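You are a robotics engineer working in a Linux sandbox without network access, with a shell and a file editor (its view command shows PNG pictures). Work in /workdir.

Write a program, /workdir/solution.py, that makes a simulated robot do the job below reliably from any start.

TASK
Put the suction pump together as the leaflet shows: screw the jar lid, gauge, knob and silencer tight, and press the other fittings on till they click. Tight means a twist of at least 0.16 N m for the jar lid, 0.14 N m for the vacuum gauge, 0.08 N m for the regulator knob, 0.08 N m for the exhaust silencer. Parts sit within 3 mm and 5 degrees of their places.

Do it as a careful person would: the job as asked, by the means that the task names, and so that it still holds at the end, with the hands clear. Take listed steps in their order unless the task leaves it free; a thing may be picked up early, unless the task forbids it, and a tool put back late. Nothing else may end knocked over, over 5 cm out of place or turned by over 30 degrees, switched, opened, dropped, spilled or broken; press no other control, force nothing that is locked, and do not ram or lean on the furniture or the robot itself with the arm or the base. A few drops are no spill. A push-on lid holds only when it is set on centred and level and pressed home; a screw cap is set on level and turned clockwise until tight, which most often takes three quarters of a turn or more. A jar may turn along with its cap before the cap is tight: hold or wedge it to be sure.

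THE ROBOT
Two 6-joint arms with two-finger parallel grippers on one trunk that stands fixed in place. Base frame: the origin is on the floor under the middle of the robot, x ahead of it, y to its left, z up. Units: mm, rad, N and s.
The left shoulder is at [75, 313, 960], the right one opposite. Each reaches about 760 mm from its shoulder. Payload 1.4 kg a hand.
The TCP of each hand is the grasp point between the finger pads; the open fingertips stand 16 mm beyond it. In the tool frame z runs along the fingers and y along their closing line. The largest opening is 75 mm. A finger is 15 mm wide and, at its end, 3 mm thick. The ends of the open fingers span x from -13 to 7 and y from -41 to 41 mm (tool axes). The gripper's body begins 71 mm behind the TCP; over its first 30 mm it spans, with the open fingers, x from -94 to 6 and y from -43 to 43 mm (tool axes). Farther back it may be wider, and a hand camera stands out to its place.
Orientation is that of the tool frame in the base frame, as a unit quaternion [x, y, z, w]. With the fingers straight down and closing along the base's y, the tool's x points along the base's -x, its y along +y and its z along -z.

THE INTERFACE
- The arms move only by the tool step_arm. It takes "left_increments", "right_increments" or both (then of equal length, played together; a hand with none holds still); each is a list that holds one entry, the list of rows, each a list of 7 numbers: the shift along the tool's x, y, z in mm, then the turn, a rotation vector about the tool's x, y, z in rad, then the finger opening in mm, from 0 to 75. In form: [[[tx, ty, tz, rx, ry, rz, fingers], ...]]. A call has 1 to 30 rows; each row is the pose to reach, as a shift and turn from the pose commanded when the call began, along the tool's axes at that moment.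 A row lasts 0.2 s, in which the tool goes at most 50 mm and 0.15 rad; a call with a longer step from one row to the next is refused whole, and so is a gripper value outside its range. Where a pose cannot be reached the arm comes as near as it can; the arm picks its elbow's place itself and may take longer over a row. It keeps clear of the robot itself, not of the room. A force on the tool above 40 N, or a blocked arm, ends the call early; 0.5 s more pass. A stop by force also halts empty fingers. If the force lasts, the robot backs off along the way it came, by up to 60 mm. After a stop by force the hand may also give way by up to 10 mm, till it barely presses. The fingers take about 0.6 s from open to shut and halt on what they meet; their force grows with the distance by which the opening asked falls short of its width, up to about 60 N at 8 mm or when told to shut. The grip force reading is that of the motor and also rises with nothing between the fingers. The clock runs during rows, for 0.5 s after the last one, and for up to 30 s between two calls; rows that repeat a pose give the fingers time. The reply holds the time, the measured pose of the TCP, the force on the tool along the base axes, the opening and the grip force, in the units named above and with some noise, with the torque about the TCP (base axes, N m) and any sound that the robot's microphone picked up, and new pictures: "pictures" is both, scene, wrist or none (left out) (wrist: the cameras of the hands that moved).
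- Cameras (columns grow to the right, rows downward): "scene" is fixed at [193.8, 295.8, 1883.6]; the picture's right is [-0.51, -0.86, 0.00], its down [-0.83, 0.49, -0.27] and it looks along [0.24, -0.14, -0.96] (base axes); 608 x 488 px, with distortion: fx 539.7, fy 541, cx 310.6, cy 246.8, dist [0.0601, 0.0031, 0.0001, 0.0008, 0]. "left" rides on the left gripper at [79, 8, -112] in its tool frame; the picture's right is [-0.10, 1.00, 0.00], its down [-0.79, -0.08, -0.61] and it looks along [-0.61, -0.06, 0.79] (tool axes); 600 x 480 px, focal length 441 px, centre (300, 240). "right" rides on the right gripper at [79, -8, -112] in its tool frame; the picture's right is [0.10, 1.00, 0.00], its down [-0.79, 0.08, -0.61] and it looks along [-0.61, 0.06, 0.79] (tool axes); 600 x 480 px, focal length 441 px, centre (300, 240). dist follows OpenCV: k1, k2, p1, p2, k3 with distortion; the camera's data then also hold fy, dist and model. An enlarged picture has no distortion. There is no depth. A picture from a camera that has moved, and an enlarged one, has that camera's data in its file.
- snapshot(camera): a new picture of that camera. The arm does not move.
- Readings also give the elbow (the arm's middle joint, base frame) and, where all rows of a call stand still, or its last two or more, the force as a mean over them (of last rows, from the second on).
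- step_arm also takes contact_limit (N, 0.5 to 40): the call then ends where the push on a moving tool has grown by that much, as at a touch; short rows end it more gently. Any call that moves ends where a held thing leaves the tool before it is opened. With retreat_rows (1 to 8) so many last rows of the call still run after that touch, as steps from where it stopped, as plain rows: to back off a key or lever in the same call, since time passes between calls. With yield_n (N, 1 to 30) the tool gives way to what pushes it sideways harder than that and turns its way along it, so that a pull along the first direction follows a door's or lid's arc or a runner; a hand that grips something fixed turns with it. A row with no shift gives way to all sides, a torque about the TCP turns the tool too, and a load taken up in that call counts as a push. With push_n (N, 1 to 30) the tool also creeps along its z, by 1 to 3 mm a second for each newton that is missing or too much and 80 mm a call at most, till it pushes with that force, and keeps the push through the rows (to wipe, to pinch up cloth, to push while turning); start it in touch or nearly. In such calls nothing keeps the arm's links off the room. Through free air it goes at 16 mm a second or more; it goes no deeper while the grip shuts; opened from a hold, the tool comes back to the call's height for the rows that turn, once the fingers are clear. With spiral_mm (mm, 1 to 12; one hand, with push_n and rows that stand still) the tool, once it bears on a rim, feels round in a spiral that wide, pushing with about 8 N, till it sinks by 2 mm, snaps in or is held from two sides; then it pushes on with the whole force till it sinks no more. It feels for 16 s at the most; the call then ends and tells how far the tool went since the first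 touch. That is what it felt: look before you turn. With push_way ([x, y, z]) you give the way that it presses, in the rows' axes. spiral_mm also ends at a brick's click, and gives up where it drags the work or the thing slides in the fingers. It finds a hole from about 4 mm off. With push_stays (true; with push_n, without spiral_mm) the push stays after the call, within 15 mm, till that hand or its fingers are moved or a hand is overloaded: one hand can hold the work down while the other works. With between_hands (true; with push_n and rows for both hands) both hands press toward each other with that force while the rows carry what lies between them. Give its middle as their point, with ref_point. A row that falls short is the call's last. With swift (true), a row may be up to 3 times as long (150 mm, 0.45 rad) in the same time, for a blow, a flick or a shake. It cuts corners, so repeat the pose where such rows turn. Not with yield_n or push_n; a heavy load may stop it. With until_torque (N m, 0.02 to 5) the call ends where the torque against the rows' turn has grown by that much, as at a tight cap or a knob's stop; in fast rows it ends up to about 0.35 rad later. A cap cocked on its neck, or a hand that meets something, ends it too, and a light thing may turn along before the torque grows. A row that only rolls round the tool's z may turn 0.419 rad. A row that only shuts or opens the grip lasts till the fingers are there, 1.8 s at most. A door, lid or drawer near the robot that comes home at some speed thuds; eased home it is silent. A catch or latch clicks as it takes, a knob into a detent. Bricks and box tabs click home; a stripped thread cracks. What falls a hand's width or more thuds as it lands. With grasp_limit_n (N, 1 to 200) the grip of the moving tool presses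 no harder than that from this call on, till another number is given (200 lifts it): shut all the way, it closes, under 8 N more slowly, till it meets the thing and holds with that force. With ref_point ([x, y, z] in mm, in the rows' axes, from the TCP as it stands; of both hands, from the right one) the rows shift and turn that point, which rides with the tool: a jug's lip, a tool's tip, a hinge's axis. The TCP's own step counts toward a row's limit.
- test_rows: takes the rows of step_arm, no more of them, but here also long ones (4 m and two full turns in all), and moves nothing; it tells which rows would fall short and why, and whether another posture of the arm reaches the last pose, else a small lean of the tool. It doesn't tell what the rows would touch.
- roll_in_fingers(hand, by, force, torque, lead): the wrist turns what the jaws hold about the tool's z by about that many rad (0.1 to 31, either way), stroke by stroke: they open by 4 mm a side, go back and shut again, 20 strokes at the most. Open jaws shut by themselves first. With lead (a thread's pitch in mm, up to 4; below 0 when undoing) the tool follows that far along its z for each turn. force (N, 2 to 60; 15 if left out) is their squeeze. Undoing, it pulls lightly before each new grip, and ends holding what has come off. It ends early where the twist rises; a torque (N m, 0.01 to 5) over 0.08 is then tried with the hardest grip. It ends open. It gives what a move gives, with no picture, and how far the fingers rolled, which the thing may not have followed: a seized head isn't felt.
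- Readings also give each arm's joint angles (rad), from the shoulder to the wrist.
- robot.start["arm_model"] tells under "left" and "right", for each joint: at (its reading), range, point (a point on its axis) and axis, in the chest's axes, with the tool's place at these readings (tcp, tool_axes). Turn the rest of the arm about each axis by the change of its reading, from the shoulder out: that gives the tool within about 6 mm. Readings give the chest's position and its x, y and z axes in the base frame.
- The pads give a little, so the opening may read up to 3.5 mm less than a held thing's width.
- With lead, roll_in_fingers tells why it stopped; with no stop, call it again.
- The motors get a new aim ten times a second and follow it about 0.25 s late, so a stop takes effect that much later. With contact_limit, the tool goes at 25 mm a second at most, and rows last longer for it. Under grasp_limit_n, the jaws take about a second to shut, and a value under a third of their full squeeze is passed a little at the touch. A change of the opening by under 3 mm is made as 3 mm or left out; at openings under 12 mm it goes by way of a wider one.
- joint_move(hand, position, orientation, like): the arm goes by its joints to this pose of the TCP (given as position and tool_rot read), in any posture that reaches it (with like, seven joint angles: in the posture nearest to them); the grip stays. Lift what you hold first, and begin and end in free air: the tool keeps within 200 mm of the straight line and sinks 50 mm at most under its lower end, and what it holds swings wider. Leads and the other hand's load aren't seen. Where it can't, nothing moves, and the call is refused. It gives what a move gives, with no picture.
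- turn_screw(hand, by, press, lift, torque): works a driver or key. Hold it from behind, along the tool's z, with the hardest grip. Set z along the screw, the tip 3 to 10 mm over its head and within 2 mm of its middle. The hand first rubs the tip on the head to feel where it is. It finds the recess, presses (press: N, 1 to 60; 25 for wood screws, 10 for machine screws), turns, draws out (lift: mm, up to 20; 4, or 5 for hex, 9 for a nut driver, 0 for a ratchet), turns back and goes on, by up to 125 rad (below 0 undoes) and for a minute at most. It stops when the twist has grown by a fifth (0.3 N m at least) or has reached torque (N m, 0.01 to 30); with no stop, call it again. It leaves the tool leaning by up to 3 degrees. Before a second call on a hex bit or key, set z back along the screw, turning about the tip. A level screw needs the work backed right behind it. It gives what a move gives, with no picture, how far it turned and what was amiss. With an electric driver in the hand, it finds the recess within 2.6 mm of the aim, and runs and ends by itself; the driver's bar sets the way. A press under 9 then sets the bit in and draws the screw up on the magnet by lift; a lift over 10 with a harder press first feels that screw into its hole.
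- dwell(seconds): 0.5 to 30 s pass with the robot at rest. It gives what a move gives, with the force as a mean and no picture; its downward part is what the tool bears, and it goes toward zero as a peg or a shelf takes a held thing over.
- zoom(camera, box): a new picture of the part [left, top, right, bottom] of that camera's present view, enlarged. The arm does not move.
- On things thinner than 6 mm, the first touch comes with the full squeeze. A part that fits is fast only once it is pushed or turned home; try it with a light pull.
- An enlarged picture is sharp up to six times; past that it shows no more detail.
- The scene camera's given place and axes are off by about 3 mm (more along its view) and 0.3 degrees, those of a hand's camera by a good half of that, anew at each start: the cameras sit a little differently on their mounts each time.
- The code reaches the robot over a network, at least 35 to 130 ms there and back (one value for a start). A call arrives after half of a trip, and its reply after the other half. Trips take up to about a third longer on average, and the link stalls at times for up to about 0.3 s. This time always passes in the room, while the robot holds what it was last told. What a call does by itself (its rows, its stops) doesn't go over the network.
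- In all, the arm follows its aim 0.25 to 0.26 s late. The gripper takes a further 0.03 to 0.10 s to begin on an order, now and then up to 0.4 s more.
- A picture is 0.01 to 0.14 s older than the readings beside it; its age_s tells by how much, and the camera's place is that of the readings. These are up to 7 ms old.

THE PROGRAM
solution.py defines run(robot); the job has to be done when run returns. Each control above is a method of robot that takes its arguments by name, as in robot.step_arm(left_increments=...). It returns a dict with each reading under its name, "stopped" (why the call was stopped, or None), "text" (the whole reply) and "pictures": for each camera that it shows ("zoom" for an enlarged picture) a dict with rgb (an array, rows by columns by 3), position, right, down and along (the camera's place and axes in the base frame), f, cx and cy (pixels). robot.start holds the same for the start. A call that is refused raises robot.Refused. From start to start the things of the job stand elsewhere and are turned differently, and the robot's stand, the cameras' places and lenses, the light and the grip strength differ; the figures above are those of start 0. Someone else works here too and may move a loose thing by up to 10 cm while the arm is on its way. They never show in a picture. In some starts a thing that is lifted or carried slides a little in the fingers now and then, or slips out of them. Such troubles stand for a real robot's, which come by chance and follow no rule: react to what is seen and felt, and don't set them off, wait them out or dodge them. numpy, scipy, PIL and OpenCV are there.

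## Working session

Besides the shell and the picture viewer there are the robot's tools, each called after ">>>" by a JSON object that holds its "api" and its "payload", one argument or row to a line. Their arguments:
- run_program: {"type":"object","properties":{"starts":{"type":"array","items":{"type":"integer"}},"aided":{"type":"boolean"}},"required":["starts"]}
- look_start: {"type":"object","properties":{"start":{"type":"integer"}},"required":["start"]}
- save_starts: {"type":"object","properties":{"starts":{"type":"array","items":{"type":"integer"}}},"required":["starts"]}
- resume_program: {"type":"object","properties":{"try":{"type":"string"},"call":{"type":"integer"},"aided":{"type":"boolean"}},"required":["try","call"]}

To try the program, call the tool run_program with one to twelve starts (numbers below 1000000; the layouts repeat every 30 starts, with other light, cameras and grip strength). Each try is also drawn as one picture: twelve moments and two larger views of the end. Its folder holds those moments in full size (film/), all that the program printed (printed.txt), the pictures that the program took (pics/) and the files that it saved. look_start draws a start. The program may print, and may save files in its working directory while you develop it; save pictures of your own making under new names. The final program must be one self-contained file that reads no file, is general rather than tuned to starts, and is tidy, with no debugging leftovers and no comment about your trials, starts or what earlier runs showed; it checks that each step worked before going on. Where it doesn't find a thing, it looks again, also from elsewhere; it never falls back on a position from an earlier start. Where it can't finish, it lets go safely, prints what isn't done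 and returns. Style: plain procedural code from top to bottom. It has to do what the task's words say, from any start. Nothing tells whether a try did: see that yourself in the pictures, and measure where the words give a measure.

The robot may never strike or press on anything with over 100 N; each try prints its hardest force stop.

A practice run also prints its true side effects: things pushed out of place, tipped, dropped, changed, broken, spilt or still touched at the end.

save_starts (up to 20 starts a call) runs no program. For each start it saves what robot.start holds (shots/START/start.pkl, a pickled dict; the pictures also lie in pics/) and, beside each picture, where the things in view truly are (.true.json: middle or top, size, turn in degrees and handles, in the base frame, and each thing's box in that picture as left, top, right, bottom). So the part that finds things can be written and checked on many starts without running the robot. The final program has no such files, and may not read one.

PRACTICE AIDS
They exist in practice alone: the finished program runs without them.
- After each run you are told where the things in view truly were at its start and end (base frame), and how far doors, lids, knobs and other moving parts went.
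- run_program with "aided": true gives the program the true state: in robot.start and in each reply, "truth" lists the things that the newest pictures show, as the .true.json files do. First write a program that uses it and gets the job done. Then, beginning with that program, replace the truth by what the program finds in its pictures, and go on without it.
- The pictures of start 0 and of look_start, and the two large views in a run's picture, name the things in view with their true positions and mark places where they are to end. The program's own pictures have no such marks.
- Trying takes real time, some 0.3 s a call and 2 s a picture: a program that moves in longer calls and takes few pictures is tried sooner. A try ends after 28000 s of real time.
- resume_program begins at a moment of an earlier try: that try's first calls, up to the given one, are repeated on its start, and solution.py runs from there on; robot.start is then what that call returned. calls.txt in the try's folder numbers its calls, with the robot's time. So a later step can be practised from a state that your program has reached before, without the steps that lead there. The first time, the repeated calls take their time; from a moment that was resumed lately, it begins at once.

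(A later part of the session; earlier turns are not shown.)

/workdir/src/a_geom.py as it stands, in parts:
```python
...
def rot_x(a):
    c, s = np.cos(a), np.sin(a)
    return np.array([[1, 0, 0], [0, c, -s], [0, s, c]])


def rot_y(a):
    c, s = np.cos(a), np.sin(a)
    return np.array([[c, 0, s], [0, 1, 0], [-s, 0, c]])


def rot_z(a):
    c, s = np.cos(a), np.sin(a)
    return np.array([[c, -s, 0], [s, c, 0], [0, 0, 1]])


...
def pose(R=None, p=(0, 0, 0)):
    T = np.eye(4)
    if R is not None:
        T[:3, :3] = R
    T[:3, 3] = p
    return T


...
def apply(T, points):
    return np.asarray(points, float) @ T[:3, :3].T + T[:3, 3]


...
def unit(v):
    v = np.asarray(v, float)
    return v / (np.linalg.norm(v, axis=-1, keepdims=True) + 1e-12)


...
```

```bash
cd /workdir; cat > src/b_shapes.py <<'EOF'

# ---------------------------------------------------------------- shapes of the things

TABLE_Z = 740.0
(BARE, TEAL, CREAM, DARK, BLUE, BRASS, WHITE, GREY, GLASS, RED, ORANGE, YELLOW, GREEN, PURPLE, SKY, BRONZE, STEEL,
 BLACK, PAPER) = range(19)


def loft(rings, colours):
    """A skin of quads over successive rings of points, with one colour or one for each band."""
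    rings = np.array(rings, float)
    count, n = rings.shape[:2]
    beside = np.roll(rings, -1, 1)
    quads = np.stack([rings[:-1], beside[:-1], beside[1:], rings[1:]], 2).reshape(-1, 4, 3)
    normals = unit(np.cross(quads[:, 2] - quads[:, 0], quads[:, 3] - quads[:, 1]))
    colour = np.repeat(np.broadcast_to(colours, count - 1), n)
    index = np.arange(len(quads)).reshape(count - 1, n)
    faces = np.vstack([np.c_[index[1:].ravel(), index[:-1].ravel()], np.c_[np.roll(index, 1, 1).ravel(), index.ravel()]])
    sharp = ((normals[faces[:, 0]] * normals[faces[:, 1]]).sum(1) < 0.88) | (colour[faces[:, 0]] != colour[faces[:, 1]])
    return {"quads": quads, "normals": normals, "colour": colour, "faces": faces, "sharp": sharp,
            "a": np.vstack([rings[1:-1].reshape(-1, 3), rings[:-1].reshape(-1, 3)]),
            "b": np.vstack([beside[1:-1].reshape(-1, 3), rings[1:].reshape(-1, 3)])}


def circle(radius, n):
    t = np.arange(n) * 2 * np.pi / n
    return (1 + (np.pi / n) ** 2 / 3) * radius * np.c_[np.cos(t), np.sin(t), np.zeros(n)]


def lathe(profile, colours, at=(0, 0, 0), turn=None):
    """A round body from (radius, height) pairs, listed upward along its outside."""
    n = 32 if max(r for r, _ in profile) > 11 else 20
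    return loft([apply(pose(turn, at), circle(r, n) + (0, 0, z)) for r, z in profile], colours)


def slab(half_x, half_y, corner, profile, colours, at=(0, 0, 0), turn=None):
    """A box with rounded corners from (inset, height) pairs; an inset of None closes a face."""
    n = 6 if corner else 1
    t = (np.arange(4)[:, None] * np.pi / 2 + np.linspace(0, np.pi / 2, n)).ravel()
    signs = np.repeat([[1, 1], [-1, 1], [-1, -1], [1, -1]], n, 0)
    rings = []
    for inset, z in profile:
        xy = np.zeros((4 * n, 2))
        if inset is not None:
            r = max(corner - inset, 0) if corner else 0
            xy = signs * (half_x - inset - r, half_y - inset - r) + r * np.c_[np.cos(t), np.sin(t)]
        rings.append(apply(pose(turn, at), np.c_[xy, np.full(4 * n, z)]))
    return loft(rings, colours)


def socket(outer, mouth, bore, height, colour, at):
    return lathe([(bore, 0), (outer, 0), (outer, height), (mouth, height), (bore, height - mouth + bore - 0.1),
                  (bore, 0), (outer, 0)], colour, at)


def peg(radius, height, colour, at):
    return lathe([(0, 0), (radius, 0), (radius, height - 1.8), (radius - 1.3, height), (0, height)], colour, at)


def drum(radius, low, high, x=0, y=0):
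    """An upright cylinder for clearance tests: middle, half sizes and corner radius."""
    return (x, y, (low + high) / 2, radius, radius, (high - low) / 2, radius)


def block(half_x, half_y, low, high, x=0, y=0, corner=0):
    return (x, y, (low + high) / 2, half_x, half_y, (high - low) / 2, corner)


def shape(lofts, bulk):
    """The lofts are what cameras see of a thing, the bulk is what hands keep clear of."""
    starts = np.cumsum([0] + [len(piece["quads"]) for piece in lofts])
    whole = {key: np.concatenate([piece[key] for piece in lofts]) for key in lofts[0]}
    whole["faces"] = np.concatenate([piece["faces"] + start for piece, start in zip(lofts, starts)])
    corners = np.unique(whole["quads"].reshape(-1, 3).round(2), axis=0)
    middle = (corners.min(0) + corners.max(0)) / 2
    whole.update(groups=list(zip(starts[:-1], starts[1:])), bulk=np.array(bulk, float), corners=corners, middle=middle,
                 radius=np.linalg.norm(corners - middle, axis=1).max())
    return whole


DECK = 103.0
POCKET, HOLSTER_SOCKET, FILTER_PORT = (-87.6, 0.0, 21.0), (-111.6, 53.9, 21.0), (-4.6, -0.2, DECK)
KNOB_STUD, GAUGE_STUD, SILENCER_STUD = (38.4, -50.3, DECK), (102.4, -42.3, DECK), (108.4, 23.7, DECK)
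HANDLE_SOCKETS = ((3.4, 59.7, DECK), (87.4, 59.7, DECK))


def pump_shape():
    lofts = [slab(134.6, 74.4, 13, [(None, 0), (0, 0), (0, 19), (2, 21), (None, 21)], DARK),
             slab(86.4, 74, 13.3, [(None, 21), (0, 21), (0, DECK - 3), (3, DECK), (None, DECK)], CREAM, (47.6, 0, 0)),
             slab(32.3, 32.3, 0, [(3.9, 0), (0, 0), (0, 34), (1, 34), (3.9, 31), (3.9, 0), (0, 0)], DARK, POCKET),
             socket(15.8, 14.8, 12.2, 24, DARK, HOLSTER_SOCKET), socket(10.7, 8.6, 6.2, 12.8, BLUE, FILTER_PORT),
             peg(3.9, 11.4, BRASS, KNOB_STUD), peg(6.1, 11.4, BRASS, GAUGE_STUD), peg(5, 11.4, BRASS, SILENCER_STUD)]
    lofts += [socket(9.2, 8.4, 5.8, 15.7, DARK, at) for at in HANDLE_SOCKETS]
    bulk = [block(135, 75, 0, 21, corner=13), block(86.5, 74, 0, DECK, 47.6, 0, 13), block(32.3, 32.3, 0, 55, *POCKET[:2]),
            drum(16, 0, 45, *HOLSTER_SOCKET[:2]), drum(10.7, 90, 116, *FILTER_PORT[:2]), drum(4, 90, 114.5, *KNOB_STUD[:2]),
            drum(6, 90, 114.5, *GAUGE_STUD[:2]), drum(5, 90, 114.5, *SILENCER_STUD[:2])]
    return shape(lofts, bulk + [drum(9.2, 90, 119, *at[:2]) for at in HANDLE_SOCKETS])


def tray_shape(sockets, pegs):
    lofts = [slab(130, 150, 12, [(None, 0), (0, 0), (0, 11), (1, 12), (2.5, 12), (3.5, 4), (None, 4)], TEAL)]
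    lofts += [socket(r, r - 1.5, r - 3, h, TEAL, (x, y, 4)) for x, y, r, h in sockets]
    lofts += [peg(r, h, TEAL, (x, y, 4)) for x, y, r, h in pegs]
    bulk = [block(130, 150, -20, 4, corner=12)] + [drum(r, 0, 4 + h, x, y) for x, y, r, h in sockets + pegs]
    bulk += [block(2, 150, 0, 12, s * 128, 0) for s in (-1, 1)] + [block(130, 2, 0, 12, 0, s * 148) for s in (-1, 1)]
    return shape(lofts, bulk)


def pipe_shape(bend=12.0, tube=6.0):
    stations = [(0, -41.5, 19)]
    for side, angles in ((-1, np.linspace(0, np.pi / 2, 6)), (1, np.linspace(np.pi / 2, np.pi, 6))):
        stations += [(a, side * (41.5 - bend) - bend * np.cos(a), 48 - tube - bend + bend * np.sin(a)) for a in angles]
    stations.append((np.pi, 41.5, 19))
    lofts = [loft([apply(pose(rot_y(a), (x, 0, z)), circle(tube, 16)) for a, x, z in stations], SKY)]
    for x, r, bore, colour in ((-41.5, 7.7, 4.2, BLUE), (41.5, 9.2, 5.7, WHITE)):
        lofts.append(lathe([(0, 14), (bore, 14), (bore, 2.5), (r - 1, 0), (r, 0), (r, 17), (tube + 0.3, 19), (0, 19)],
                           colour, (x, 0, 0)))
    return shape(lofts, [block(45, 6, 36, 48, corner=6), drum(7.7, 0, 19, -41.5), drum(9.2, 0, 19, 41.5),
                         drum(6, 0, 41, -41.5), drum(6, 0, 41, 41.5)])


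def handle_shape():
    lofts = [slab(51, 9, 3, [(None, 51), (3, 51), (0.9, 51.9), (0, 54), (0, 62), (0.9, 64.1), (3, 65), (None, 65)], DARK)]
    lofts += [lathe([(0, 0), (4.3, 0), (5.5, 1.8), (5.5, 15), (8, 15), (8, 51)], DARK, (x, 0, 0)) for x in (-42, 42)]
    bulk = [block(51, 9, 51, 65, corner=3)] + [drum(r, low, 55, x) for x in (-42, 42) for r, low in ((5.5, 0), (8, 15))]
    return shape(lofts, bulk)


SHAPES = {
    "pump": pump_shape(),
    "jar tray": tray_shape([(85, 90, 16, 20), (85, -5, 8, 4)], [(0, -5, 19, 10), (0, -5, 12, 18)]),
    "fittings tray": tray_shape([(-87, 100, 9.3, 16), (-3, 100, 9.3, 16), (85, 100, 7.5, 40), (-85, 5, 9.3, 12)],
                                [(-68, -100, 3.8, 14), (15, -100, 5.3, 14)]),
    "jar": shape([slab(28, 28, 0, [(None, 0), (0, 0), (0, 84), (None, 84)], GLASS),
                  lathe([(20, 84), (23.3, 84), (23.3, 100), (21, 100), (20, 98), (20, 84)], GLASS)],
                 [block(28, 28, 0, 84), drum(24, 70, 100)]),
    "cage": shape([lathe([(0, 0), (11, 0), (12, 1.5), (12, 30), (17, 30), (19.5, 33), (19.5, 36), (24, 36), (24, 38), (12, 38),
                          (12, 47), (11, 48), (9.5, 47), (9.5, 3), (0, 3)], WHITE)],
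                  [drum(12, 0, 48), drum(19.5, 30, 38), drum(24, 36, 38)]),
    "ball": shape([lathe([(8 * np.sin(a), 8 - 8 * np.cos(a)) for a in np.linspace(0, np.pi, 13)], RED)], [drum(8, 1, 15)]),
    "gasket": shape([lathe([(14, 0), (24, 0), (24, 5), (14, 5), (14, 0), (24, 0)], ORANGE)], [drum(24, 0, 5)]),
    "lid": shape([lathe([(0, 22), (24.5, 22), (24.5, 2.5), (27, 0), (29, 0), (29, 24), (27.5, 26), (0, 26)], BLUE),
                  peg(4, 14, WHITE, (0, 0, 26)), peg(4, 14, WHITE, (0, -20, 26))],
                 [drum(29, 0, 26), drum(4, 20, 40), drum(4, 20, 40, 0, -20)]),
    "silencer": shape([lathe([(0, 11), (5.2, 11), (5.2, 2.5), (8, 0), (10.5, 0), (10.5, 12), (11.3, 12), (12.5, 14), (12.5, 37),
                              (10, 40), (0, 40)], [STEEL] * 5 + [BRONZE] * 5)], [drum(10.5, 0, 20), drum(12.5, 13, 40)]),
    "knob": shape([lathe([(0, 11), (4.2, 11), (4.2, 2.5), (7, 0), (10, 0), (10, 12), (12, 12), (14, 14.5), (14, 25.2), (12, 28),
                          (0, 28)], GREEN)], [drum(10, 0, 20), drum(14, 12, 28)]),
    "gauge": shape([lathe([(0, 11), (6.3, 11), (6.3, 2.5), (9, 0), (11.4, 0), (11.4, 12), (18, 12), (22, 16), (22, 28.3),
                           (20.7, 30), (19.6, 30), (0, 30)], [BRASS] * 5 + [DARK] * 5 + [WHITE])],
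                   [drum(11.4, 0, 20), drum(22, 13, 30)]),
    "elbow": shape([lathe([(0, 14), (4.2, 14), (4.2, 2.5), (6.3, 0), (7, 0), (7, 23.5), (5.3, 26), (0, 26)], YELLOW),
                    lathe([(4.7, 4), (4.7, 13), (3, 20), (0, 20)], YELLOW, (0, 0, 19), rot_x(np.pi / 2))],
                   [drum(7, 0, 26), block(4.5, 10, 14.5, 23.5, 0, -10)]),
    "filter": shape([lathe([(0, 0), (4.7, 0), (5.9, 1.8), (5.9, 12), (22, 16.5), (22, 19.5), (22, 23.7), (22, 26.5), (7, 32),
                            (5.4, 32), (5.4, 44), (4.2, 46), (0, 46)], [WHITE] * 5 + [GREEN] + [WHITE] * 6)],
                    [drum(5.9, 0, 46), drum(14, 14, 29.5), drum(22, 16.5, 26.5)]),
    "holster": shape([lathe([(0, 0), (10.5, 0), (12, 2), (12, 85), (11, 85), (8.7, 82.5), (8.7, 4), (0, 4)], GREY)],
                     [drum(12, 0, 85)]),
    "pipe": pipe_shape(),
    "wand": shape([lathe([(0, 0), (2.5, 0), (3.5, 2), (3.5, 62), (7.5, 72), (7.5, 120), (4, 124), (2.8, 138), (0, 138)], PURPLE)],
                  [drum(3.5, 0, 138), drum(7.5, 67, 122)]),
    "handle": handle_shape(),
}
TRAYS = ("jar tray", "fittings tray")
LANDMARKS = ("pump",) + TRAYS
PARTS = ("jar", "cage", "ball", "gasket", "lid", "silencer", "knob", "gauge", "elbow", "filter", "holster", "pipe", "wand",
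         "handle")

# Sections of a finger from root to tip: place along the tool's z, back edge along its x, thickness.
FINGER = ((-61, -100, 22), (-49, -100, 20.5), (-39, -68, 16.5), (-27, -49, 12), (-12, -33, 6.5), (16, -7, 2.5))
FINGER_FRONT = 6.5
CAMERA_MOUNT = {hand: pose(rot_z(SIDE[hand] * 0.0975) @ rot_y(-0.6585) @ rot_z(np.pi / 2), (78.5, SIDE[hand] * 8, -112.5))
                for hand in HANDS}


def hand_shape(opening):
    lofts = [slab(50, 43, 0, [(None, -88), (0, -88), (0, -70), (None, -70)], BLACK, (-44, 0, 0))]
    for s in (-1, 1):
        rings = []
        for z, back, thick in FINGER:
            low, high = sorted((s * opening / 2, s * (opening / 2 + thick)))
            rings.append([(FINGER_FRONT, high, z), (back, high, z), (back, low, z), (FINGER_FRONT, low, z)])
        lofts.append(loft([[np.mean(rings[0], 0)] * 4] + rings + [[np.mean(rings[-1], 0)] * 4], BLACK))
        lofts.append(slab(26, 30, 0, [(None, -70), (0, -70), (0, -61), (None, -61)], BLACK, (-44 + s * 25, s * (opening / 2 - 8), 0)))
    return shape(lofts, [])

EOF
```

```text
(no output)
```

>>> {"api": "run_program", "payload": {
  "starts": [1,2,3,4,5,7,8,9,11,13,15,18],
  "aided": true
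}}

```text
start 1: the program ran to its end; ended at 48 s after 23 calls; force stops 0; side effects: none; picture: runs/009_start1/film.png
truly, at the start (base frame, mm): pump unit middle [488.0, 46.0, 799.0], turned 144.0 degrees; collection jar middle [596.0, 397.0, 794.0], turned -113.0 degrees; float cage middle [581.0, 309.0, 768.0], turned 79.0 degrees; jar gasket middle [498.0, 350.0, 756.0], turned -90.0 degrees; wand holster middle [687.0, 375.0, 783.0], turned 67.0 degrees; suction wand middle [615.0, -339.0, 813.0], turned -84.0 degrees; jar lid middle [493.0, 430.0, 764.0], turned -90.0 degrees; patient elbow middle [402.0, 290.0, 757.0], turned -90.0 degrees; bacteria filter middle [465.0, -260.0, 767.0], turned 140.0 degrees; link pipe middle [404.0, -248.0, 768.0], turned -84.0 degrees; vacuum gauge middle [554.0, -253.0, 759.0], turned 28.0 degrees; regulator knob middle [538.0, -370.0, 758.0], turned 169.0 degrees; exhaust silencer middle [453.0, -324.0, 756.0], turned 158.0 degrees; carrying handle middle [639.0, -173.0, 775.0], turned -7.0 degrees; fittings tray middle [506.0, -266.0, 762.0], turned -84.0 degrees; jar tray middle [503.0, 350.0, 752.0], turned -90.0 degrees
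truly, at the end (base frame, mm): pump unit middle [488.0, 46.0, 799.0], turned 144.0 degrees; collection jar middle [596.0, 397.0, 794.0], turned -113.0 degrees; float cage middle [581.0, 309.0, 768.0], turned 79.0 degrees; float ball middle [498.0, 265.0, 753.0], turned -90.0 degrees; jar gasket middle [498.0, 350.0, 756.0], turned -90.0 degrees; wand holster middle [687.0, 375.0, 783.0], turned 67.0 degrees; suction wand middle [615.0, -339.0, 813.0], turned -84.0 degrees; jar lid middle [493.0, 430.0, 764.0], turned -90.0 degrees; patient elbow middle [402.0, 290.0, 757.0], turned -90.0 degrees; bacteria filter middle [465.0, -260.0, 767.0], turned 140.0 degrees; link pipe middle [404.0, -248.0, 768.0], turned -84.0 degrees; vacuum gauge middle [554.0, -253.0, 759.0], turned 28.0 degrees; regulator knob middle [538.0, -370.0, 758.0], turned 169.0 degrees; exhaust silencer middle [453.0, -324.0, 756.0], turned 158.0 degrees; carrying handle middle [639.0, -173.0, 775.0], turned -7.0 degrees; jar tray middle [503.0, 350.0, 752.0], turned -90.0 degrees

start 2: the program ran to its end; ended at 47 s after 23 calls; force stops 0; side effects: none; picture: runs/009_start2/film.png
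truly, at the start (base frame, mm): pump unit middle [493.0, -3.0, 799.0], turned -87.0 degrees; collection jar middle [477.0, 376.0, 794.0], turned -99.0 degrees; float cage middle [591.0, 189.0, 764.0], turned 2.0 degrees; float ball middle [393.0, 211.0, 753.0], turned -89.0 degrees; jar gasket middle [391.0, 296.0, 756.0], turned -89.0 degrees; wand holster middle [572.0, 285.0, 783.0], turned 10.0 degrees; suction wand middle [486.0, -383.0, 813.0], turned -92.0 degrees; jar lid middle [384.0, 376.0, 764.0], turned -89.0 degrees; patient elbow middle [296.0, 234.0, 757.0], turned -89.0 degrees; bacteria filter middle [509.0, -324.0, 763.0], turned 48.0 degrees; link pipe middle [302.0, -277.0, 752.0], turned 170.0 degrees; vacuum gauge middle [394.0, -295.0, 759.0], turned -92.0 degrees; regulator knob middle [434.0, -369.0, 758.0], turned 99.0 degrees; exhaust silencer middle [379.0, -237.0, 757.0], turned 94.0 degrees; carrying handle middle [453.0, -278.0, 752.0], turned -86.0 degrees; jar tray middle [396.0, 297.0, 752.0], turned -89.0 degrees
truly, at the end (base frame, mm): pump unit middle [493.0, -3.0, 799.0], turned -87.0 degrees; collection jar middle [477.0, 376.0, 794.0], turned -99.0 degrees; float ball middle [393.0, 211.0, 753.0], turned -89.0 degrees; jar gasket middle [391.0, 296.0, 756.0], turned -89.0 degrees; wand holster middle [572.0, 285.0, 783.0], turned 10.0 degrees; suction wand middle [486.0, -383.0, 813.0], turned -92.0 degrees; jar lid middle [384.0, 376.0, 764.0], turned -89.0 degrees; patient elbow middle [296.0, 234.0, 757.0], turned -89.0 degrees; bacteria filter middle [509.0, -324.0, 763.0], turned 48.0 degrees; link pipe middle [302.0, -277.0, 752.0], turned 170.0 degrees; vacuum gauge middle [394.0, -295.0, 759.0], turned -92.0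 degrees; regulator knob middle [434.0, -369.0, 758.0], turned 99.0 degrees; exhaust silencer middle [379.0, -237.0, 757.0], turned 94.0 degrees; carrying handle middle [453.0, -278.0, 752.0], turned -86.0 degrees; jar tray middle [396.0, 297.0, 752.0], turned -89.0 degrees; fittings tray middle [389.0, -295.0, 762.0], turned -92.0 degrees

start 3: the program ran to its end; ended at 46 s after 23 calls; force stops 0; side effects: none; picture: runs/009_start3/film.png
truly, at the start (base frame, mm): pump unit middle [513.0, 153.0, 799.0], turned -150.0 degrees; collection jar middle [520.0, 437.0, 794.0], turned -99.0 degrees; float cage middle [641.0, 378.0, 764.0], turned 146.0 degrees; float ball middle [441.0, 360.0, 753.0], turned -87.0 degrees; jar gasket middle [436.0, 444.0, 756.0], turned -87.0 degrees; wand holster middle [624.0, 527.0, 783.0], turned 62.0 degrees; suction wand middle [584.0, -230.0, 813.0], turned -87.0 degrees; jar lid middle [426.0, 524.0, 764.0], turned -87.0 degrees; patient elbow middle [343.0, 379.0, 757.0], turned -87.0 degrees; bacteria filter middle [576.0, -104.0, 767.0], turned -139.0 degrees; link pipe middle [390.0, -260.0, 752.0], turned 2.0 degrees; vacuum gauge middle [483.0, -135.0, 759.0], turned -123.0 degrees; regulator knob middle [348.0, -207.0, 758.0], turned 94.0 degrees; exhaust silencer middle [419.0, -73.0, 756.0], turned 55.0 degrees; carrying handle middle [507.0, -228.0, 752.0], turned 166.0 degrees; jar tray middle [441.0, 445.0, 752.0], turned -87.0 degrees
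truly, at the end (base frame, mm): pump unit middle [513.0, 153.0, 799.0], turned -150.0 degrees; collection jar middle [520.0, 437.0, 794.0], turned -99.0 degrees; float cage middle [641.0, 378.0, 764.0], turned 146.0 degrees; float ball middle [441.0, 360.0, 753.0], turned -87.0 degrees; jar gasket middle [436.0, 444.0, 756.0], turned -87.0 degrees; suction wand middle [584.0, -230.0, 813.0], turned -87.0 degrees; jar lid middle [426.0, 524.0, 764.0], turned -87.0 degrees; patient elbow middle [343.0, 379.0, 757.0], turned -87.0 degrees; bacteria filter middle [576.0, -104.0, 767.0], turned -139.0 degrees; link pipe middle [390.0, -260.0, 752.0], turned 2.0 degrees; vacuum gauge middle [483.0, -135.0, 759.0], turned -123.0 degrees; regulator knob middle [348.0, -207.0, 758.0], turned 94.0 degrees; exhaust silencer middle [419.0, -73.0, 756.0], turned 55.0 degrees; carrying handle middle [507.0, -228.0, 752.0], turned 166.0 degrees; jar tray middle [441.0, 445.0, 752.0], turned -87.0 degrees

start 4: the program ran to its end; ended at 47 s after 23 calls; force stops 0; side effects: none; picture: runs/009_start4/film.png
truly, at the start (base frame, mm): pump unit middle [524.0, -1.0, 799.0], turned -12.0 degrees; collection jar middle [594.0, 403.0, 794.0], turned -99.0 degrees; float ball middle [474.0, 255.0, 753.0], turned -99.0 degrees; jar gasket middle [488.0, 339.0, 756.0], turned -99.0 degrees; wand holster middle [595.0, 296.0, 786.0], turned -11.0 degrees; suction wand middle [553.0, -385.0, 813.0], turned -90.0 degrees; jar lid middle [496.0, 419.0, 764.0], turned -99.0 degrees; patient elbow middle [383.0, 296.0, 757.0], turned -99.0 degrees; bacteria filter middle [458.0, -215.0, 768.0], turned -90.0 degrees; link pipe middle [355.0, -230.0, 752.0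], turned -31.0 degrees; vacuum gauge middle [495.0, -306.0, 759.0], turned 158.0 degrees; regulator knob middle [333.0, -390.0, 758.0], turned 81.0 degrees; exhaust silencer middle [414.0, -408.0, 757.0], turned 84.0 degrees; carrying handle middle [577.0, -336.0, 766.0], turned -67.0 degrees; fittings tray middle [453.0, -300.0, 762.0], turned -90.0 degrees; jar tray middle [493.0, 338.0, 752.0], turned -99.0 degrees
truly, at the end (base frame, mm): pump unit middle [524.0, -1.0, 799.0], turned -12.0 degrees; collection jar middle [594.0, 403.0, 794.0], turned -99.0 degrees; float ball middle [474.0, 255.0, 753.0], turned -99.0 degrees; jar gasket middle [488.0, 339.0, 756.0], turned -99.0 degrees; wand holster middle [595.0, 296.0, 786.0], turned -11.0 degrees; suction wand middle [553.0, -385.0, 813.0], turned -90.0 degrees; jar lid middle [496.0, 419.0, 764.0], turned -99.0 degrees; patient elbow middle [383.0, 296.0, 757.0], turned -99.0 degrees; bacteria filter middle [458.0, -215.0, 768.0], turned -90.0 degrees; link pipe middle [355.0, -230.0, 752.0], turned -31.0 degrees; vacuum gauge middle [495.0, -306.0, 759.0], turned 158.0 degrees; regulator knob middle [333.0, -390.0, 758.0], turned 81.0 degrees; exhaust silencer middle [414.0, -408.0, 757.0], turned 84.0 degrees; carrying handle middle [577.0, -336.0, 766.0], turned -67.0 degrees; fittings tray middle [453.0, -300.0, 762.0], turned -90.0 degrees; jar tray middle [493.0, 338.0, 752.0], turned -99.0 degrees

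start 5: the program ran to its end; ended at 48 s after 23 calls; force stops 0; side effects: none; picture: runs/009_start5/film.png
truly, at the start (base frame, mm): pump unit middle [518.0, 47.0, 799.0], turned 18.0 degrees; collection jar middle [527.0, 337.0, 794.0], turned 34.0 degrees; float cage middle [645.0, 234.0, 764.0], turned 175.0 degrees; float ball middle [439.0, 260.0, 753.0], turned -92.0 degrees; jar gasket middle [443.0, 345.0, 756.0], turned -92.0 degrees; wand holster middle [626.0, 292.0, 783.0], turned -173.0 degrees; suction wand middle [551.0, -322.0, 813.0], turned -86.0 degrees; jar lid middle [441.0, 425.0, 764.0], turned -92.0 degrees; patient elbow middle [344.0, 289.0, 757.0], turned -92.0 degrees; bacteria filter middle [461.0, -268.0, 767.0], turned 162.0 degrees; link pipe middle [304.0, -252.0, 766.0], turned -115.0 degrees; vacuum gauge middle [388.0, -258.0, 759.0], turned -56.0 degrees; regulator knob middle [483.0, -359.0, 758.0], turned 18.0 degrees; exhaust silencer middle [360.0, -157.0, 757.0], turned -25.0 degrees; carrying handle middle [587.0, -162.0, 775.0], turned -118.0 degrees; fittings tray middle [446.0, -244.0, 762.0], turned -86.0 degrees
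truly, at the end (base frame, mm): pump unit middle [518.0, 47.0, 799.0], turned 18.0 degrees; collection jar middle [527.0, 337.0, 794.0], turned 34.0 degrees; float cage middle [645.0, 234.0, 764.0], turned 175.0 degrees; float ball middle [439.0, 260.0, 753.0], turned -92.0 degrees; jar gasket middle [443.0, 345.0, 756.0], turned -92.0 degrees; wand holster middle [626.0, 292.0, 783.0], turned -173.0 degrees; suction wand middle [551.0, -322.0, 813.0], turned -86.0 degrees; jar lid middle [441.0, 425.0, 764.0], turned -92.0 degrees; patient elbow middle [344.0, 289.0, 757.0], turned -92.0 degrees; bacteria filter middle [461.0, -268.0, 767.0], turned 162.0 degrees; link pipe middle [304.0, -252.0, 766.0], turned -115.0 degrees; vacuum gauge middle [388.0, -258.0, 759.0], turned -56.0 degrees; regulator knob middle [483.0, -359.0, 758.0], turned 18.0 degrees; exhaust silencer middle [360.0, -157.0, 757.0], turned -25.0 degrees; carrying handle middle [587.0, -162.0, 775.0], turned -118.0 degrees; jar tray middle [448.0, 345.0, 752.0], turned -92.0 degrees

start 7: the program ran to its end; ended at 46 s after 23 calls; force stops 0; side effects: none; picture: runs/009_start7/film.png
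truly, at the start (base frame, mm): pump unit middle [382.0, 15.0, 799.0], turned 172.0 degrees; collection jar middle [479.0, 422.0, 794.0], turned -65.0 degrees; float cage middle [568.0, 438.0, 764.0], turned -167.0 degrees; float ball middle [407.0, 254.0, 753.0], turned -88.0 degrees; jar gasket middle [403.0, 338.0, 756.0], turned -88.0 degrees; wand holster middle [534.0, 323.0, 786.0], turned 34.0 degrees; jar lid middle [395.0, 418.0, 764.0], turned -88.0 degrees; patient elbow middle [309.0, 274.0, 757.0], turned -88.0 degrees; link pipe middle [263.0, -246.0, 766.0], turned -60.0 degrees; vacuum gauge middle [441.0, -311.0, 759.0], turned -92.0 degrees; regulator knob middle [330.0, -326.0, 758.0], turned -52.0 degrees; exhaust silencer middle [368.0, -188.0, 757.0], turned 16.0 degrees; carrying handle middle [545.0, -185.0, 775.0], turned 35.0 degrees; jar tray middle [408.0, 339.0, 752.0], turned -88.0 degrees; fittings tray middle [412.0, -254.0, 762.0], turned -92.0 degrees
truly, at the end (base frame, mm): pump unit middle [382.0, 15.0, 799.0], turned 172.0 degrees; collection jar middle [479.0, 422.0, 794.0], turned -65.0 degrees; float cage middle [568.0, 438.0, 764.0], turned -167.0 degrees; float ball middle [407.0, 254.0, 753.0], turned -88.0 degrees; jar gasket middle [403.0, 338.0, 756.0], turned -88.0 degrees; wand holster middle [534.0, 323.0, 786.0], turned 34.0 degrees; suction wand middle [509.0, -342.0, 813.0], turned -92.0 degrees; jar lid middle [395.0, 418.0, 764.0], turned -88.0 degrees; patient elbow middle [309.0, 274.0, 757.0], turned -88.0 degrees; link pipe middle [263.0, -246.0, 766.0], turned -60.0 degrees; vacuum gauge middle [441.0, -311.0, 759.0], turned -92.0 degrees; regulator knob middle [330.0, -326.0, 758.0], turned -52.0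 degrees; exhaust silencer middle [368.0, -188.0, 757.0], turned 16.0 degrees; carrying handle middle [545.0, -185.0, 775.0], turned 35.0 degrees; jar tray middle [408.0, 339.0, 752.0], turned -88.0 degrees; fittings tray middle [412.0, -254.0, 762.0], turned -92.0 degrees

start 8: the program ran to its end; ended at 49 s after 23 calls; force stops 0; side effects: none; picture: runs/009_start8/film.png
truly, at the start (base frame, mm): pump unit middle [404.0, 151.0, 799.0], turned 36.0 degrees; collection jar middle [421.0, 553.0, 794.0], turned -93.0 degrees; float cage middle [445.0, 405.0, 768.0], turned 74.0 degrees; float ball middle [316.0, 393.0, 753.0], turned -93.0 degrees; jar gasket middle [321.0, 478.0, 756.0], turned -93.0 degrees; wand holster middle [530.0, 361.0, 783.0], turned -147.0 degrees; suction wand middle [457.0, -238.0, 813.0], turned -90.0 degrees; jar lid middle [321.0, 558.0, 764.0], turned -93.0 degrees; patient elbow middle [222.0, 424.0, 757.0], turned -93.0 degrees; bacteria filter middle [310.0, -78.0, 767.0], turned 84.0 degrees; link pipe middle [368.0, -270.0, 766.0], turned 59.0 degrees; vacuum gauge middle [412.0, -62.0, 759.0], turned 12.0 degrees; regulator knob middle [417.0, -172.0, 758.0], turned -34.0 degrees; exhaust silencer middle [276.0, -161.0, 756.0], turned 12.0 degrees; carrying handle middle [502.0, -126.0, 775.0], turned -45.0 degrees; fittings tray middle [357.0, -153.0, 762.0], turned -90.0 degrees
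truly, at the end (base frame, mm): pump unit middle [404.0, 151.0, 799.0], turned 36.0 degrees; collection jar middle [421.0, 553.0, 794.0], turned -93.0 degrees; float cage middle [445.0, 405.0, 768.0], turned 74.0 degrees; float ball middle [316.0, 393.0, 753.0], turned -93.0 degrees; wand holster middle [530.0, 361.0, 783.0], turned -147.0 degrees; suction wand middle [457.0, -238.0, 813.0], turned -90.0 degrees; jar lid middle [321.0, 558.0, 764.0], turned -93.0 degrees; bacteria filter middle [310.0, -78.0, 767.0], turned 84.0 degrees; link pipe middle [368.0, -270.0, 766.0], turned 59.0 degrees; vacuum gauge middle [412.0, -62.0, 759.0], turned 12.0 degrees; regulator knob middle [417.0, -172.0, 758.0], turned -34.0 degrees; exhaust silencer middle [276.0, -161.0, 756.0], turned 12.0 degrees; carrying handle middle [502.0, -126.0, 775.0], turned -45.0 degrees; jar tray middle [326.0, 478.0, 752.0], turned -93.0 degrees; fittings tray middle [357.0, -153.0, 762.0], turned -90.0 degrees

start 9: the program ran to its end; ended at 49 s after 23 calls; force stops 0; side effects: none; picture: runs/009_start9/film.png
truly, at the start (base frame, mm): pump unit middle [585.0, 19.0, 799.0], turned 161.0 degrees; collection jar middle [584.0, 443.0, 794.0], turned -86.0 degrees; float cage middle [571.0, 350.0, 768.0], turned 134.0 degrees; float ball middle [500.0, 272.0, 753.0], turned -86.0 degrees; jar gasket middle [495.0, 356.0, 756.0], turned -86.0 degrees; wand holster middle [722.0, 303.0, 783.0], turned 153.0 degrees; suction wand middle [603.0, -335.0, 813.0], turned -90.0 degrees; jar lid middle [484.0, 436.0, 764.0], turned -86.0 degrees; patient elbow middle [403.0, 290.0, 757.0], turned -86.0 degrees; bacteria filter middle [465.0, -191.0, 767.0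], turned 3.0 degrees; link pipe middle [400.0, -359.0, 766.0], turned -119.0 degrees; vacuum gauge middle [551.0, -262.0, 759.0], turned -167.0 degrees; regulator knob middle [367.0, -251.0, 758.0], turned -85.0 degrees; exhaust silencer middle [531.0, -167.0, 756.0], turned -167.0 degrees; carrying handle middle [541.0, -361.0, 775.0], turned 105.0 degrees; fittings tray middle [503.0, -250.0, 762.0], turned -90.0 degrees
truly, at the end (base frame, mm): pump unit middle [585.0, 19.0, 799.0], turned 161.0 degrees; collection jar middle [584.0, 443.0, 794.0], turned -86.0 degrees; float cage middle [571.0, 350.0, 768.0], turned 134.0 degrees; jar gasket middle [495.0, 356.0, 756.0], turned -86.0 degrees; wand holster middle [722.0, 303.0, 783.0], turned 153.0 degrees; suction wand middle [603.0, -335.0, 813.0], turned -90.0 degrees; jar lid middle [484.0, 436.0, 764.0], turned -86.0 degrees; patient elbow middle [403.0, 290.0, 757.0], turned -86.0 degrees; bacteria filter middle [465.0, -191.0, 767.0], turned 3.0 degrees; link pipe middle [400.0, -359.0, 766.0], turned -119.0 degrees; vacuum gauge middle [551.0, -262.0, 759.0], turned -167.0 degrees; regulator knob middle [367.0, -251.0, 758.0], turned -85.0 degrees; exhaust silencer middle [531.0, -167.0, 756.0], turned -167.0 degrees; carrying handle middle [541.0, -361.0, 775.0], turned 105.0 degrees; jar tray middle [500.0, 357.0, 752.0], turned -86.0 degrees; fittings tray middle [503.0, -250.0, 762.0], turned -90.0 degrees

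start 11: the program ran to its end; ended at 48 s after 23 calls; force stops 0; side effects: none; picture: runs/009_start11/film.png
truly, at the start (base frame, mm): pump unit middle [346.0, 140.0, 799.0], turned -90.0 degrees; collection jar middle [485.0, 534.0, 794.0], turned -91.0 degrees; float cage middle [584.0, 394.0, 764.0], turned 103.0 degrees; float ball middle [388.0, 370.0, 753.0], turned -91.0 degrees; jar gasket middle [389.0, 455.0, 756.0], turned -91.0 degrees; wand holster middle [584.0, 568.0, 783.0], turned -152.0 degrees; suction wand middle [549.0, -235.0, 813.0], turned -89.0 degrees; jar lid middle [385.0, 535.0, 764.0], turned -91.0 degrees; patient elbow middle [292.0, 396.0, 757.0], turned -91.0 degrees; bacteria filter middle [421.0, -60.0, 767.0], turned 45.0 degrees; link pipe middle [380.0, -163.0, 752.0], turned -71.0 degrees; vacuum gauge middle [457.0, -202.0, 759.0], turned 120.0 degrees; regulator knob middle [311.0, -100.0, 758.0], turned 74.0 degrees; exhaust silencer middle [526.0, -161.0, 757.0], turned -153.0 degrees; carrying handle middle [523.0, -62.0, 752.0], turned -4.0 degrees; jar tray middle [394.0, 455.0, 752.0], turned -91.0 degrees
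truly, at the end (base frame, mm): pump unit middle [346.0, 140.0, 799.0], turned -90.0 degrees; collection jar middle [485.0, 534.0, 794.0], turned -91.0 degrees; float cage middle [584.0, 394.0, 764.0], turned 103.0 degrees; float ball middle [388.0, 370.0, 753.0], turned -91.0 degrees; jar gasket middle [389.0, 455.0, 756.0], turned -91.0 degrees; suction wand middle [549.0, -235.0, 813.0], turned -89.0 degrees; jar lid middle [385.0, 535.0, 764.0], turned -91.0 degrees; patient elbow middle [292.0, 396.0, 757.0], turned -91.0 degrees; bacteria filter middle [421.0, -60.0, 767.0], turned 45.0 degrees; link pipe middle [380.0, -163.0, 752.0], turned -71.0 degrees; vacuum gauge middle [457.0, -202.0, 759.0], turned 120.0 degrees; regulator knob middle [311.0, -100.0, 758.0], turned 74.0 degrees; exhaust silencer middle [526.0, -161.0, 757.0], turned -153.0 degrees; carrying handle middle [523.0, -62.0, 752.0], turned -4.0 degrees; jar tray middle [394.0, 455.0, 752.0], turned -91.0 degrees; fittings tray middle [447.0, -152.0, 762.0], turned -89.0 degrees

start 13: the program ran to its end; ended at 48 s after 23 calls; force stops 0; side effects: none; picture: runs/009_start13/film.png
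truly, at the start (base frame, mm): pump unit middle [415.0, 39.0, 799.0], turned 152.0 degrees; collection jar middle [451.0, 351.0, 794.0], turned -160.0 degrees; float cage middle [464.0, 436.0, 768.0], turned -77.0 degrees; float ball middle [355.0, 256.0, 753.0], turned -93.0 degrees; jar gasket middle [359.0, 341.0, 756.0], turned -93.0 degrees; wand holster middle [557.0, 339.0, 783.0], turned 34.0 degrees; suction wand middle [463.0, -347.0, 813.0], turned -87.0 degrees; jar lid middle [358.0, 422.0, 764.0], turned -93.0 degrees; patient elbow middle [260.0, 286.0, 757.0], turned -93.0 degrees; bacteria filter middle [394.0, -186.0, 767.0], turned 164.0 degrees; link pipe middle [340.0, -313.0, 752.0], turned 97.0 degrees; vacuum gauge middle [253.0, -362.0, 759.0], turned -147.0 degrees; regulator knob middle [414.0, -340.0, 758.0], turned 130.0 degrees; exhaust silencer middle [293.0, -220.0, 757.0], turned 135.0 degrees; carrying handle middle [500.0, -192.0, 775.0], turned -124.0 degrees; fittings tray middle [359.0, -267.0, 762.0], turned -87.0 degrees
truly, at the end (base frame, mm): pump unit middle [415.0, 39.0, 799.0], turned 152.0 degrees; collection jar middle [451.0, 351.0, 794.0], turned -160.0 degrees; float cage middle [464.0, 436.0, 768.0], turned -77.0 degrees; float ball middle [355.0, 256.0, 753.0], turned -93.0 degrees; jar gasket middle [359.0, 341.0, 756.0], turned -93.0 degrees; wand holster middle [557.0, 339.0, 783.0], turned 34.0 degrees; suction wand middle [463.0, -347.0, 813.0], turned -87.0 degrees; jar lid middle [358.0, 422.0, 764.0], turned -93.0 degrees; patient elbow middle [260.0, 286.0, 757.0], turned -93.0 degrees; bacteria filter middle [394.0, -186.0, 767.0], turned 164.0 degrees; link pipe middle [340.0, -313.0, 752.0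], turned 97.0 degrees; vacuum gauge middle [253.0, -362.0, 759.0], turned -147.0 degrees; regulator knob middle [414.0, -340.0, 758.0], turned 130.0 degrees; exhaust silencer middle [293.0, -220.0, 757.0], turned 135.0 degrees; carrying handle middle [500.0, -192.0, 775.0], turned -124.0 degrees; jar tray middle [364.0, 341.0, 752.0], turned -93.0 degrees

start 15: the program ran to its end; ended at 46 s after 23 calls; force stops 0; side effects: none; picture: runs/009_start15/film.png
truly, at the start (base frame, mm): pump unit middle [427.0, 141.0, 799.0], turned 159.0 degrees; collection jar middle [420.0, 502.0, 794.0], turned -90.0 degrees; float cage middle [555.0, 475.0, 764.0], turned -31.0 degrees; float ball middle [326.0, 336.0, 753.0], turned -90.0 degrees; jar gasket middle [325.0, 421.0, 756.0], turned -90.0 degrees; wand holster middle [427.0, 392.0, 786.0], turned -150.0 degrees; suction wand middle [479.0, -215.0, 813.0], turned -80.0 degrees; jar lid middle [320.0, 501.0, 764.0], turned -90.0 degrees; patient elbow middle [229.0, 360.0, 757.0], turned -90.0 degrees; bacteria filter middle [357.0, -63.0, 768.0], turned -80.0 degrees; link pipe middle [222.0, -116.0, 766.0], turned -10.0 degrees; vacuum gauge middle [349.0, -157.0, 759.0], turned -103.0 degrees; regulator knob middle [498.0, -126.0, 758.0], turned -131.0 degrees; exhaust silencer middle [312.0, -229.0, 756.0], turned 92.0 degrees; carrying handle middle [446.0, -122.0, 752.0], turned -123.0 degrees; jar tray middle [330.0, 421.0, 752.0], turned -90.0 degrees
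truly, at the end (base frame, mm): pump unit middle [427.0, 141.0, 799.0], turned 159.0 degrees; collection jar middle [420.0, 502.0, 794.0], turned -90.0 degrees; float cage middle [555.0, 475.0, 764.0], turned -31.0 degrees; jar gasket middle [325.0, 421.0, 756.0], turned -90.0 degrees; wand holster middle [427.0, 392.0, 786.0], turned -150.0 degrees; suction wand middle [479.0, -215.0, 813.0], turned -80.0 degrees; jar lid middle [320.0, 501.0, 764.0], turned -90.0 degrees; bacteria filter middle [357.0, -63.0, 768.0], turned -80.0 degrees; link pipe middle [222.0, -116.0, 766.0], turned -10.0 degrees; vacuum gauge middle [349.0, -157.0, 759.0], turned -103.0 degrees; regulator knob middle [498.0, -126.0, 758.0], turned -131.0 degrees; exhaust silencer middle [312.0, -229.0, 756.0], turned 92.0 degrees; carrying handle middle [446.0, -122.0, 752.0], turned -123.0 degrees; jar tray middle [330.0, 421.0, 752.0], turned -90.0 degrees; fittings tray middle [366.0, -148.0, 762.0], turned -80.0 degrees

start 18: the program ran to its end; ended at 46 s after 23 calls; force stops 0; side effects: none; picture: runs/009_start18/film.png
truly, at the start (base frame, mm): pump unit middle [431.0, 28.0, 799.0], turned 21.0 degrees; collection jar middle [534.0, 407.0, 794.0], turned 179.0 degrees; float cage middle [518.0, 279.0, 768.0], turned 8.0 degrees; float ball middle [448.0, 265.0, 753.0], turned -90.0 degrees; jar gasket middle [448.0, 350.0, 756.0], turned -90.0 degrees; wand holster middle [620.0, 431.0, 783.0], turned -88.0 degrees; suction wand middle [536.0, -331.0, 813.0], turned -89.0 degrees; jar lid middle [443.0, 430.0, 764.0], turned -90.0 degrees; patient elbow middle [352.0, 290.0, 757.0], turned -90.0 degrees; bacteria filter middle [322.0, -163.0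, 767.0], turned -57.0 degrees; link pipe middle [331.0, -370.0, 766.0], turned -61.0 degrees; vacuum gauge middle [411.0, -277.0, 759.0], turned -166.0 degrees; regulator knob middle [422.0, -362.0, 758.0], turned -124.0 degrees; exhaust silencer middle [560.0, -291.0, 756.0], turned 172.0 degrees; carrying handle middle [533.0, -201.0, 777.0], turned -89.0 degrees; jar tray middle [453.0, 350.0, 752.0], turned -90.0 degrees
truly, at the end (base frame, mm): pump unit middle [431.0, 28.0, 799.0], turned 21.0 degrees; collection jar middle [534.0, 407.0, 794.0], turned 179.0 degrees; float cage middle [518.0, 279.0, 768.0], turned 8.0 degrees; float ball middle [448.0, 265.0, 753.0], turned -90.0 degrees; jar gasket middle [448.0, 350.0, 756.0], turned -90.0 degrees; wand holster middle [620.0, 431.0, 783.0], turned -88.0 degrees; suction wand middle [536.0, -331.0, 813.0], turned -89.0 degrees; jar lid middle [443.0, 430.0, 764.0], turned -90.0 degrees; patient elbow middle [352.0, 290.0, 757.0], turned -90.0 degrees; bacteria filter middle [322.0, -163.0, 767.0], turned -57.0 degrees; link pipe middle [331.0, -370.0, 766.0], turned -61.0 degrees; vacuum gauge middle [411.0, -277.0, 759.0], turned -166.0 degrees; regulator knob middle [422.0, -362.0, 758.0], turned -124.0 degrees; exhaust silencer middle [560.0, -291.0, 756.0], turned 172.0 degrees; carrying handle middle [533.0, -201.0, 777.0], turned -89.0 degrees; jar tray middle [453.0, 350.0, 752.0], turned -90.0 degrees
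```

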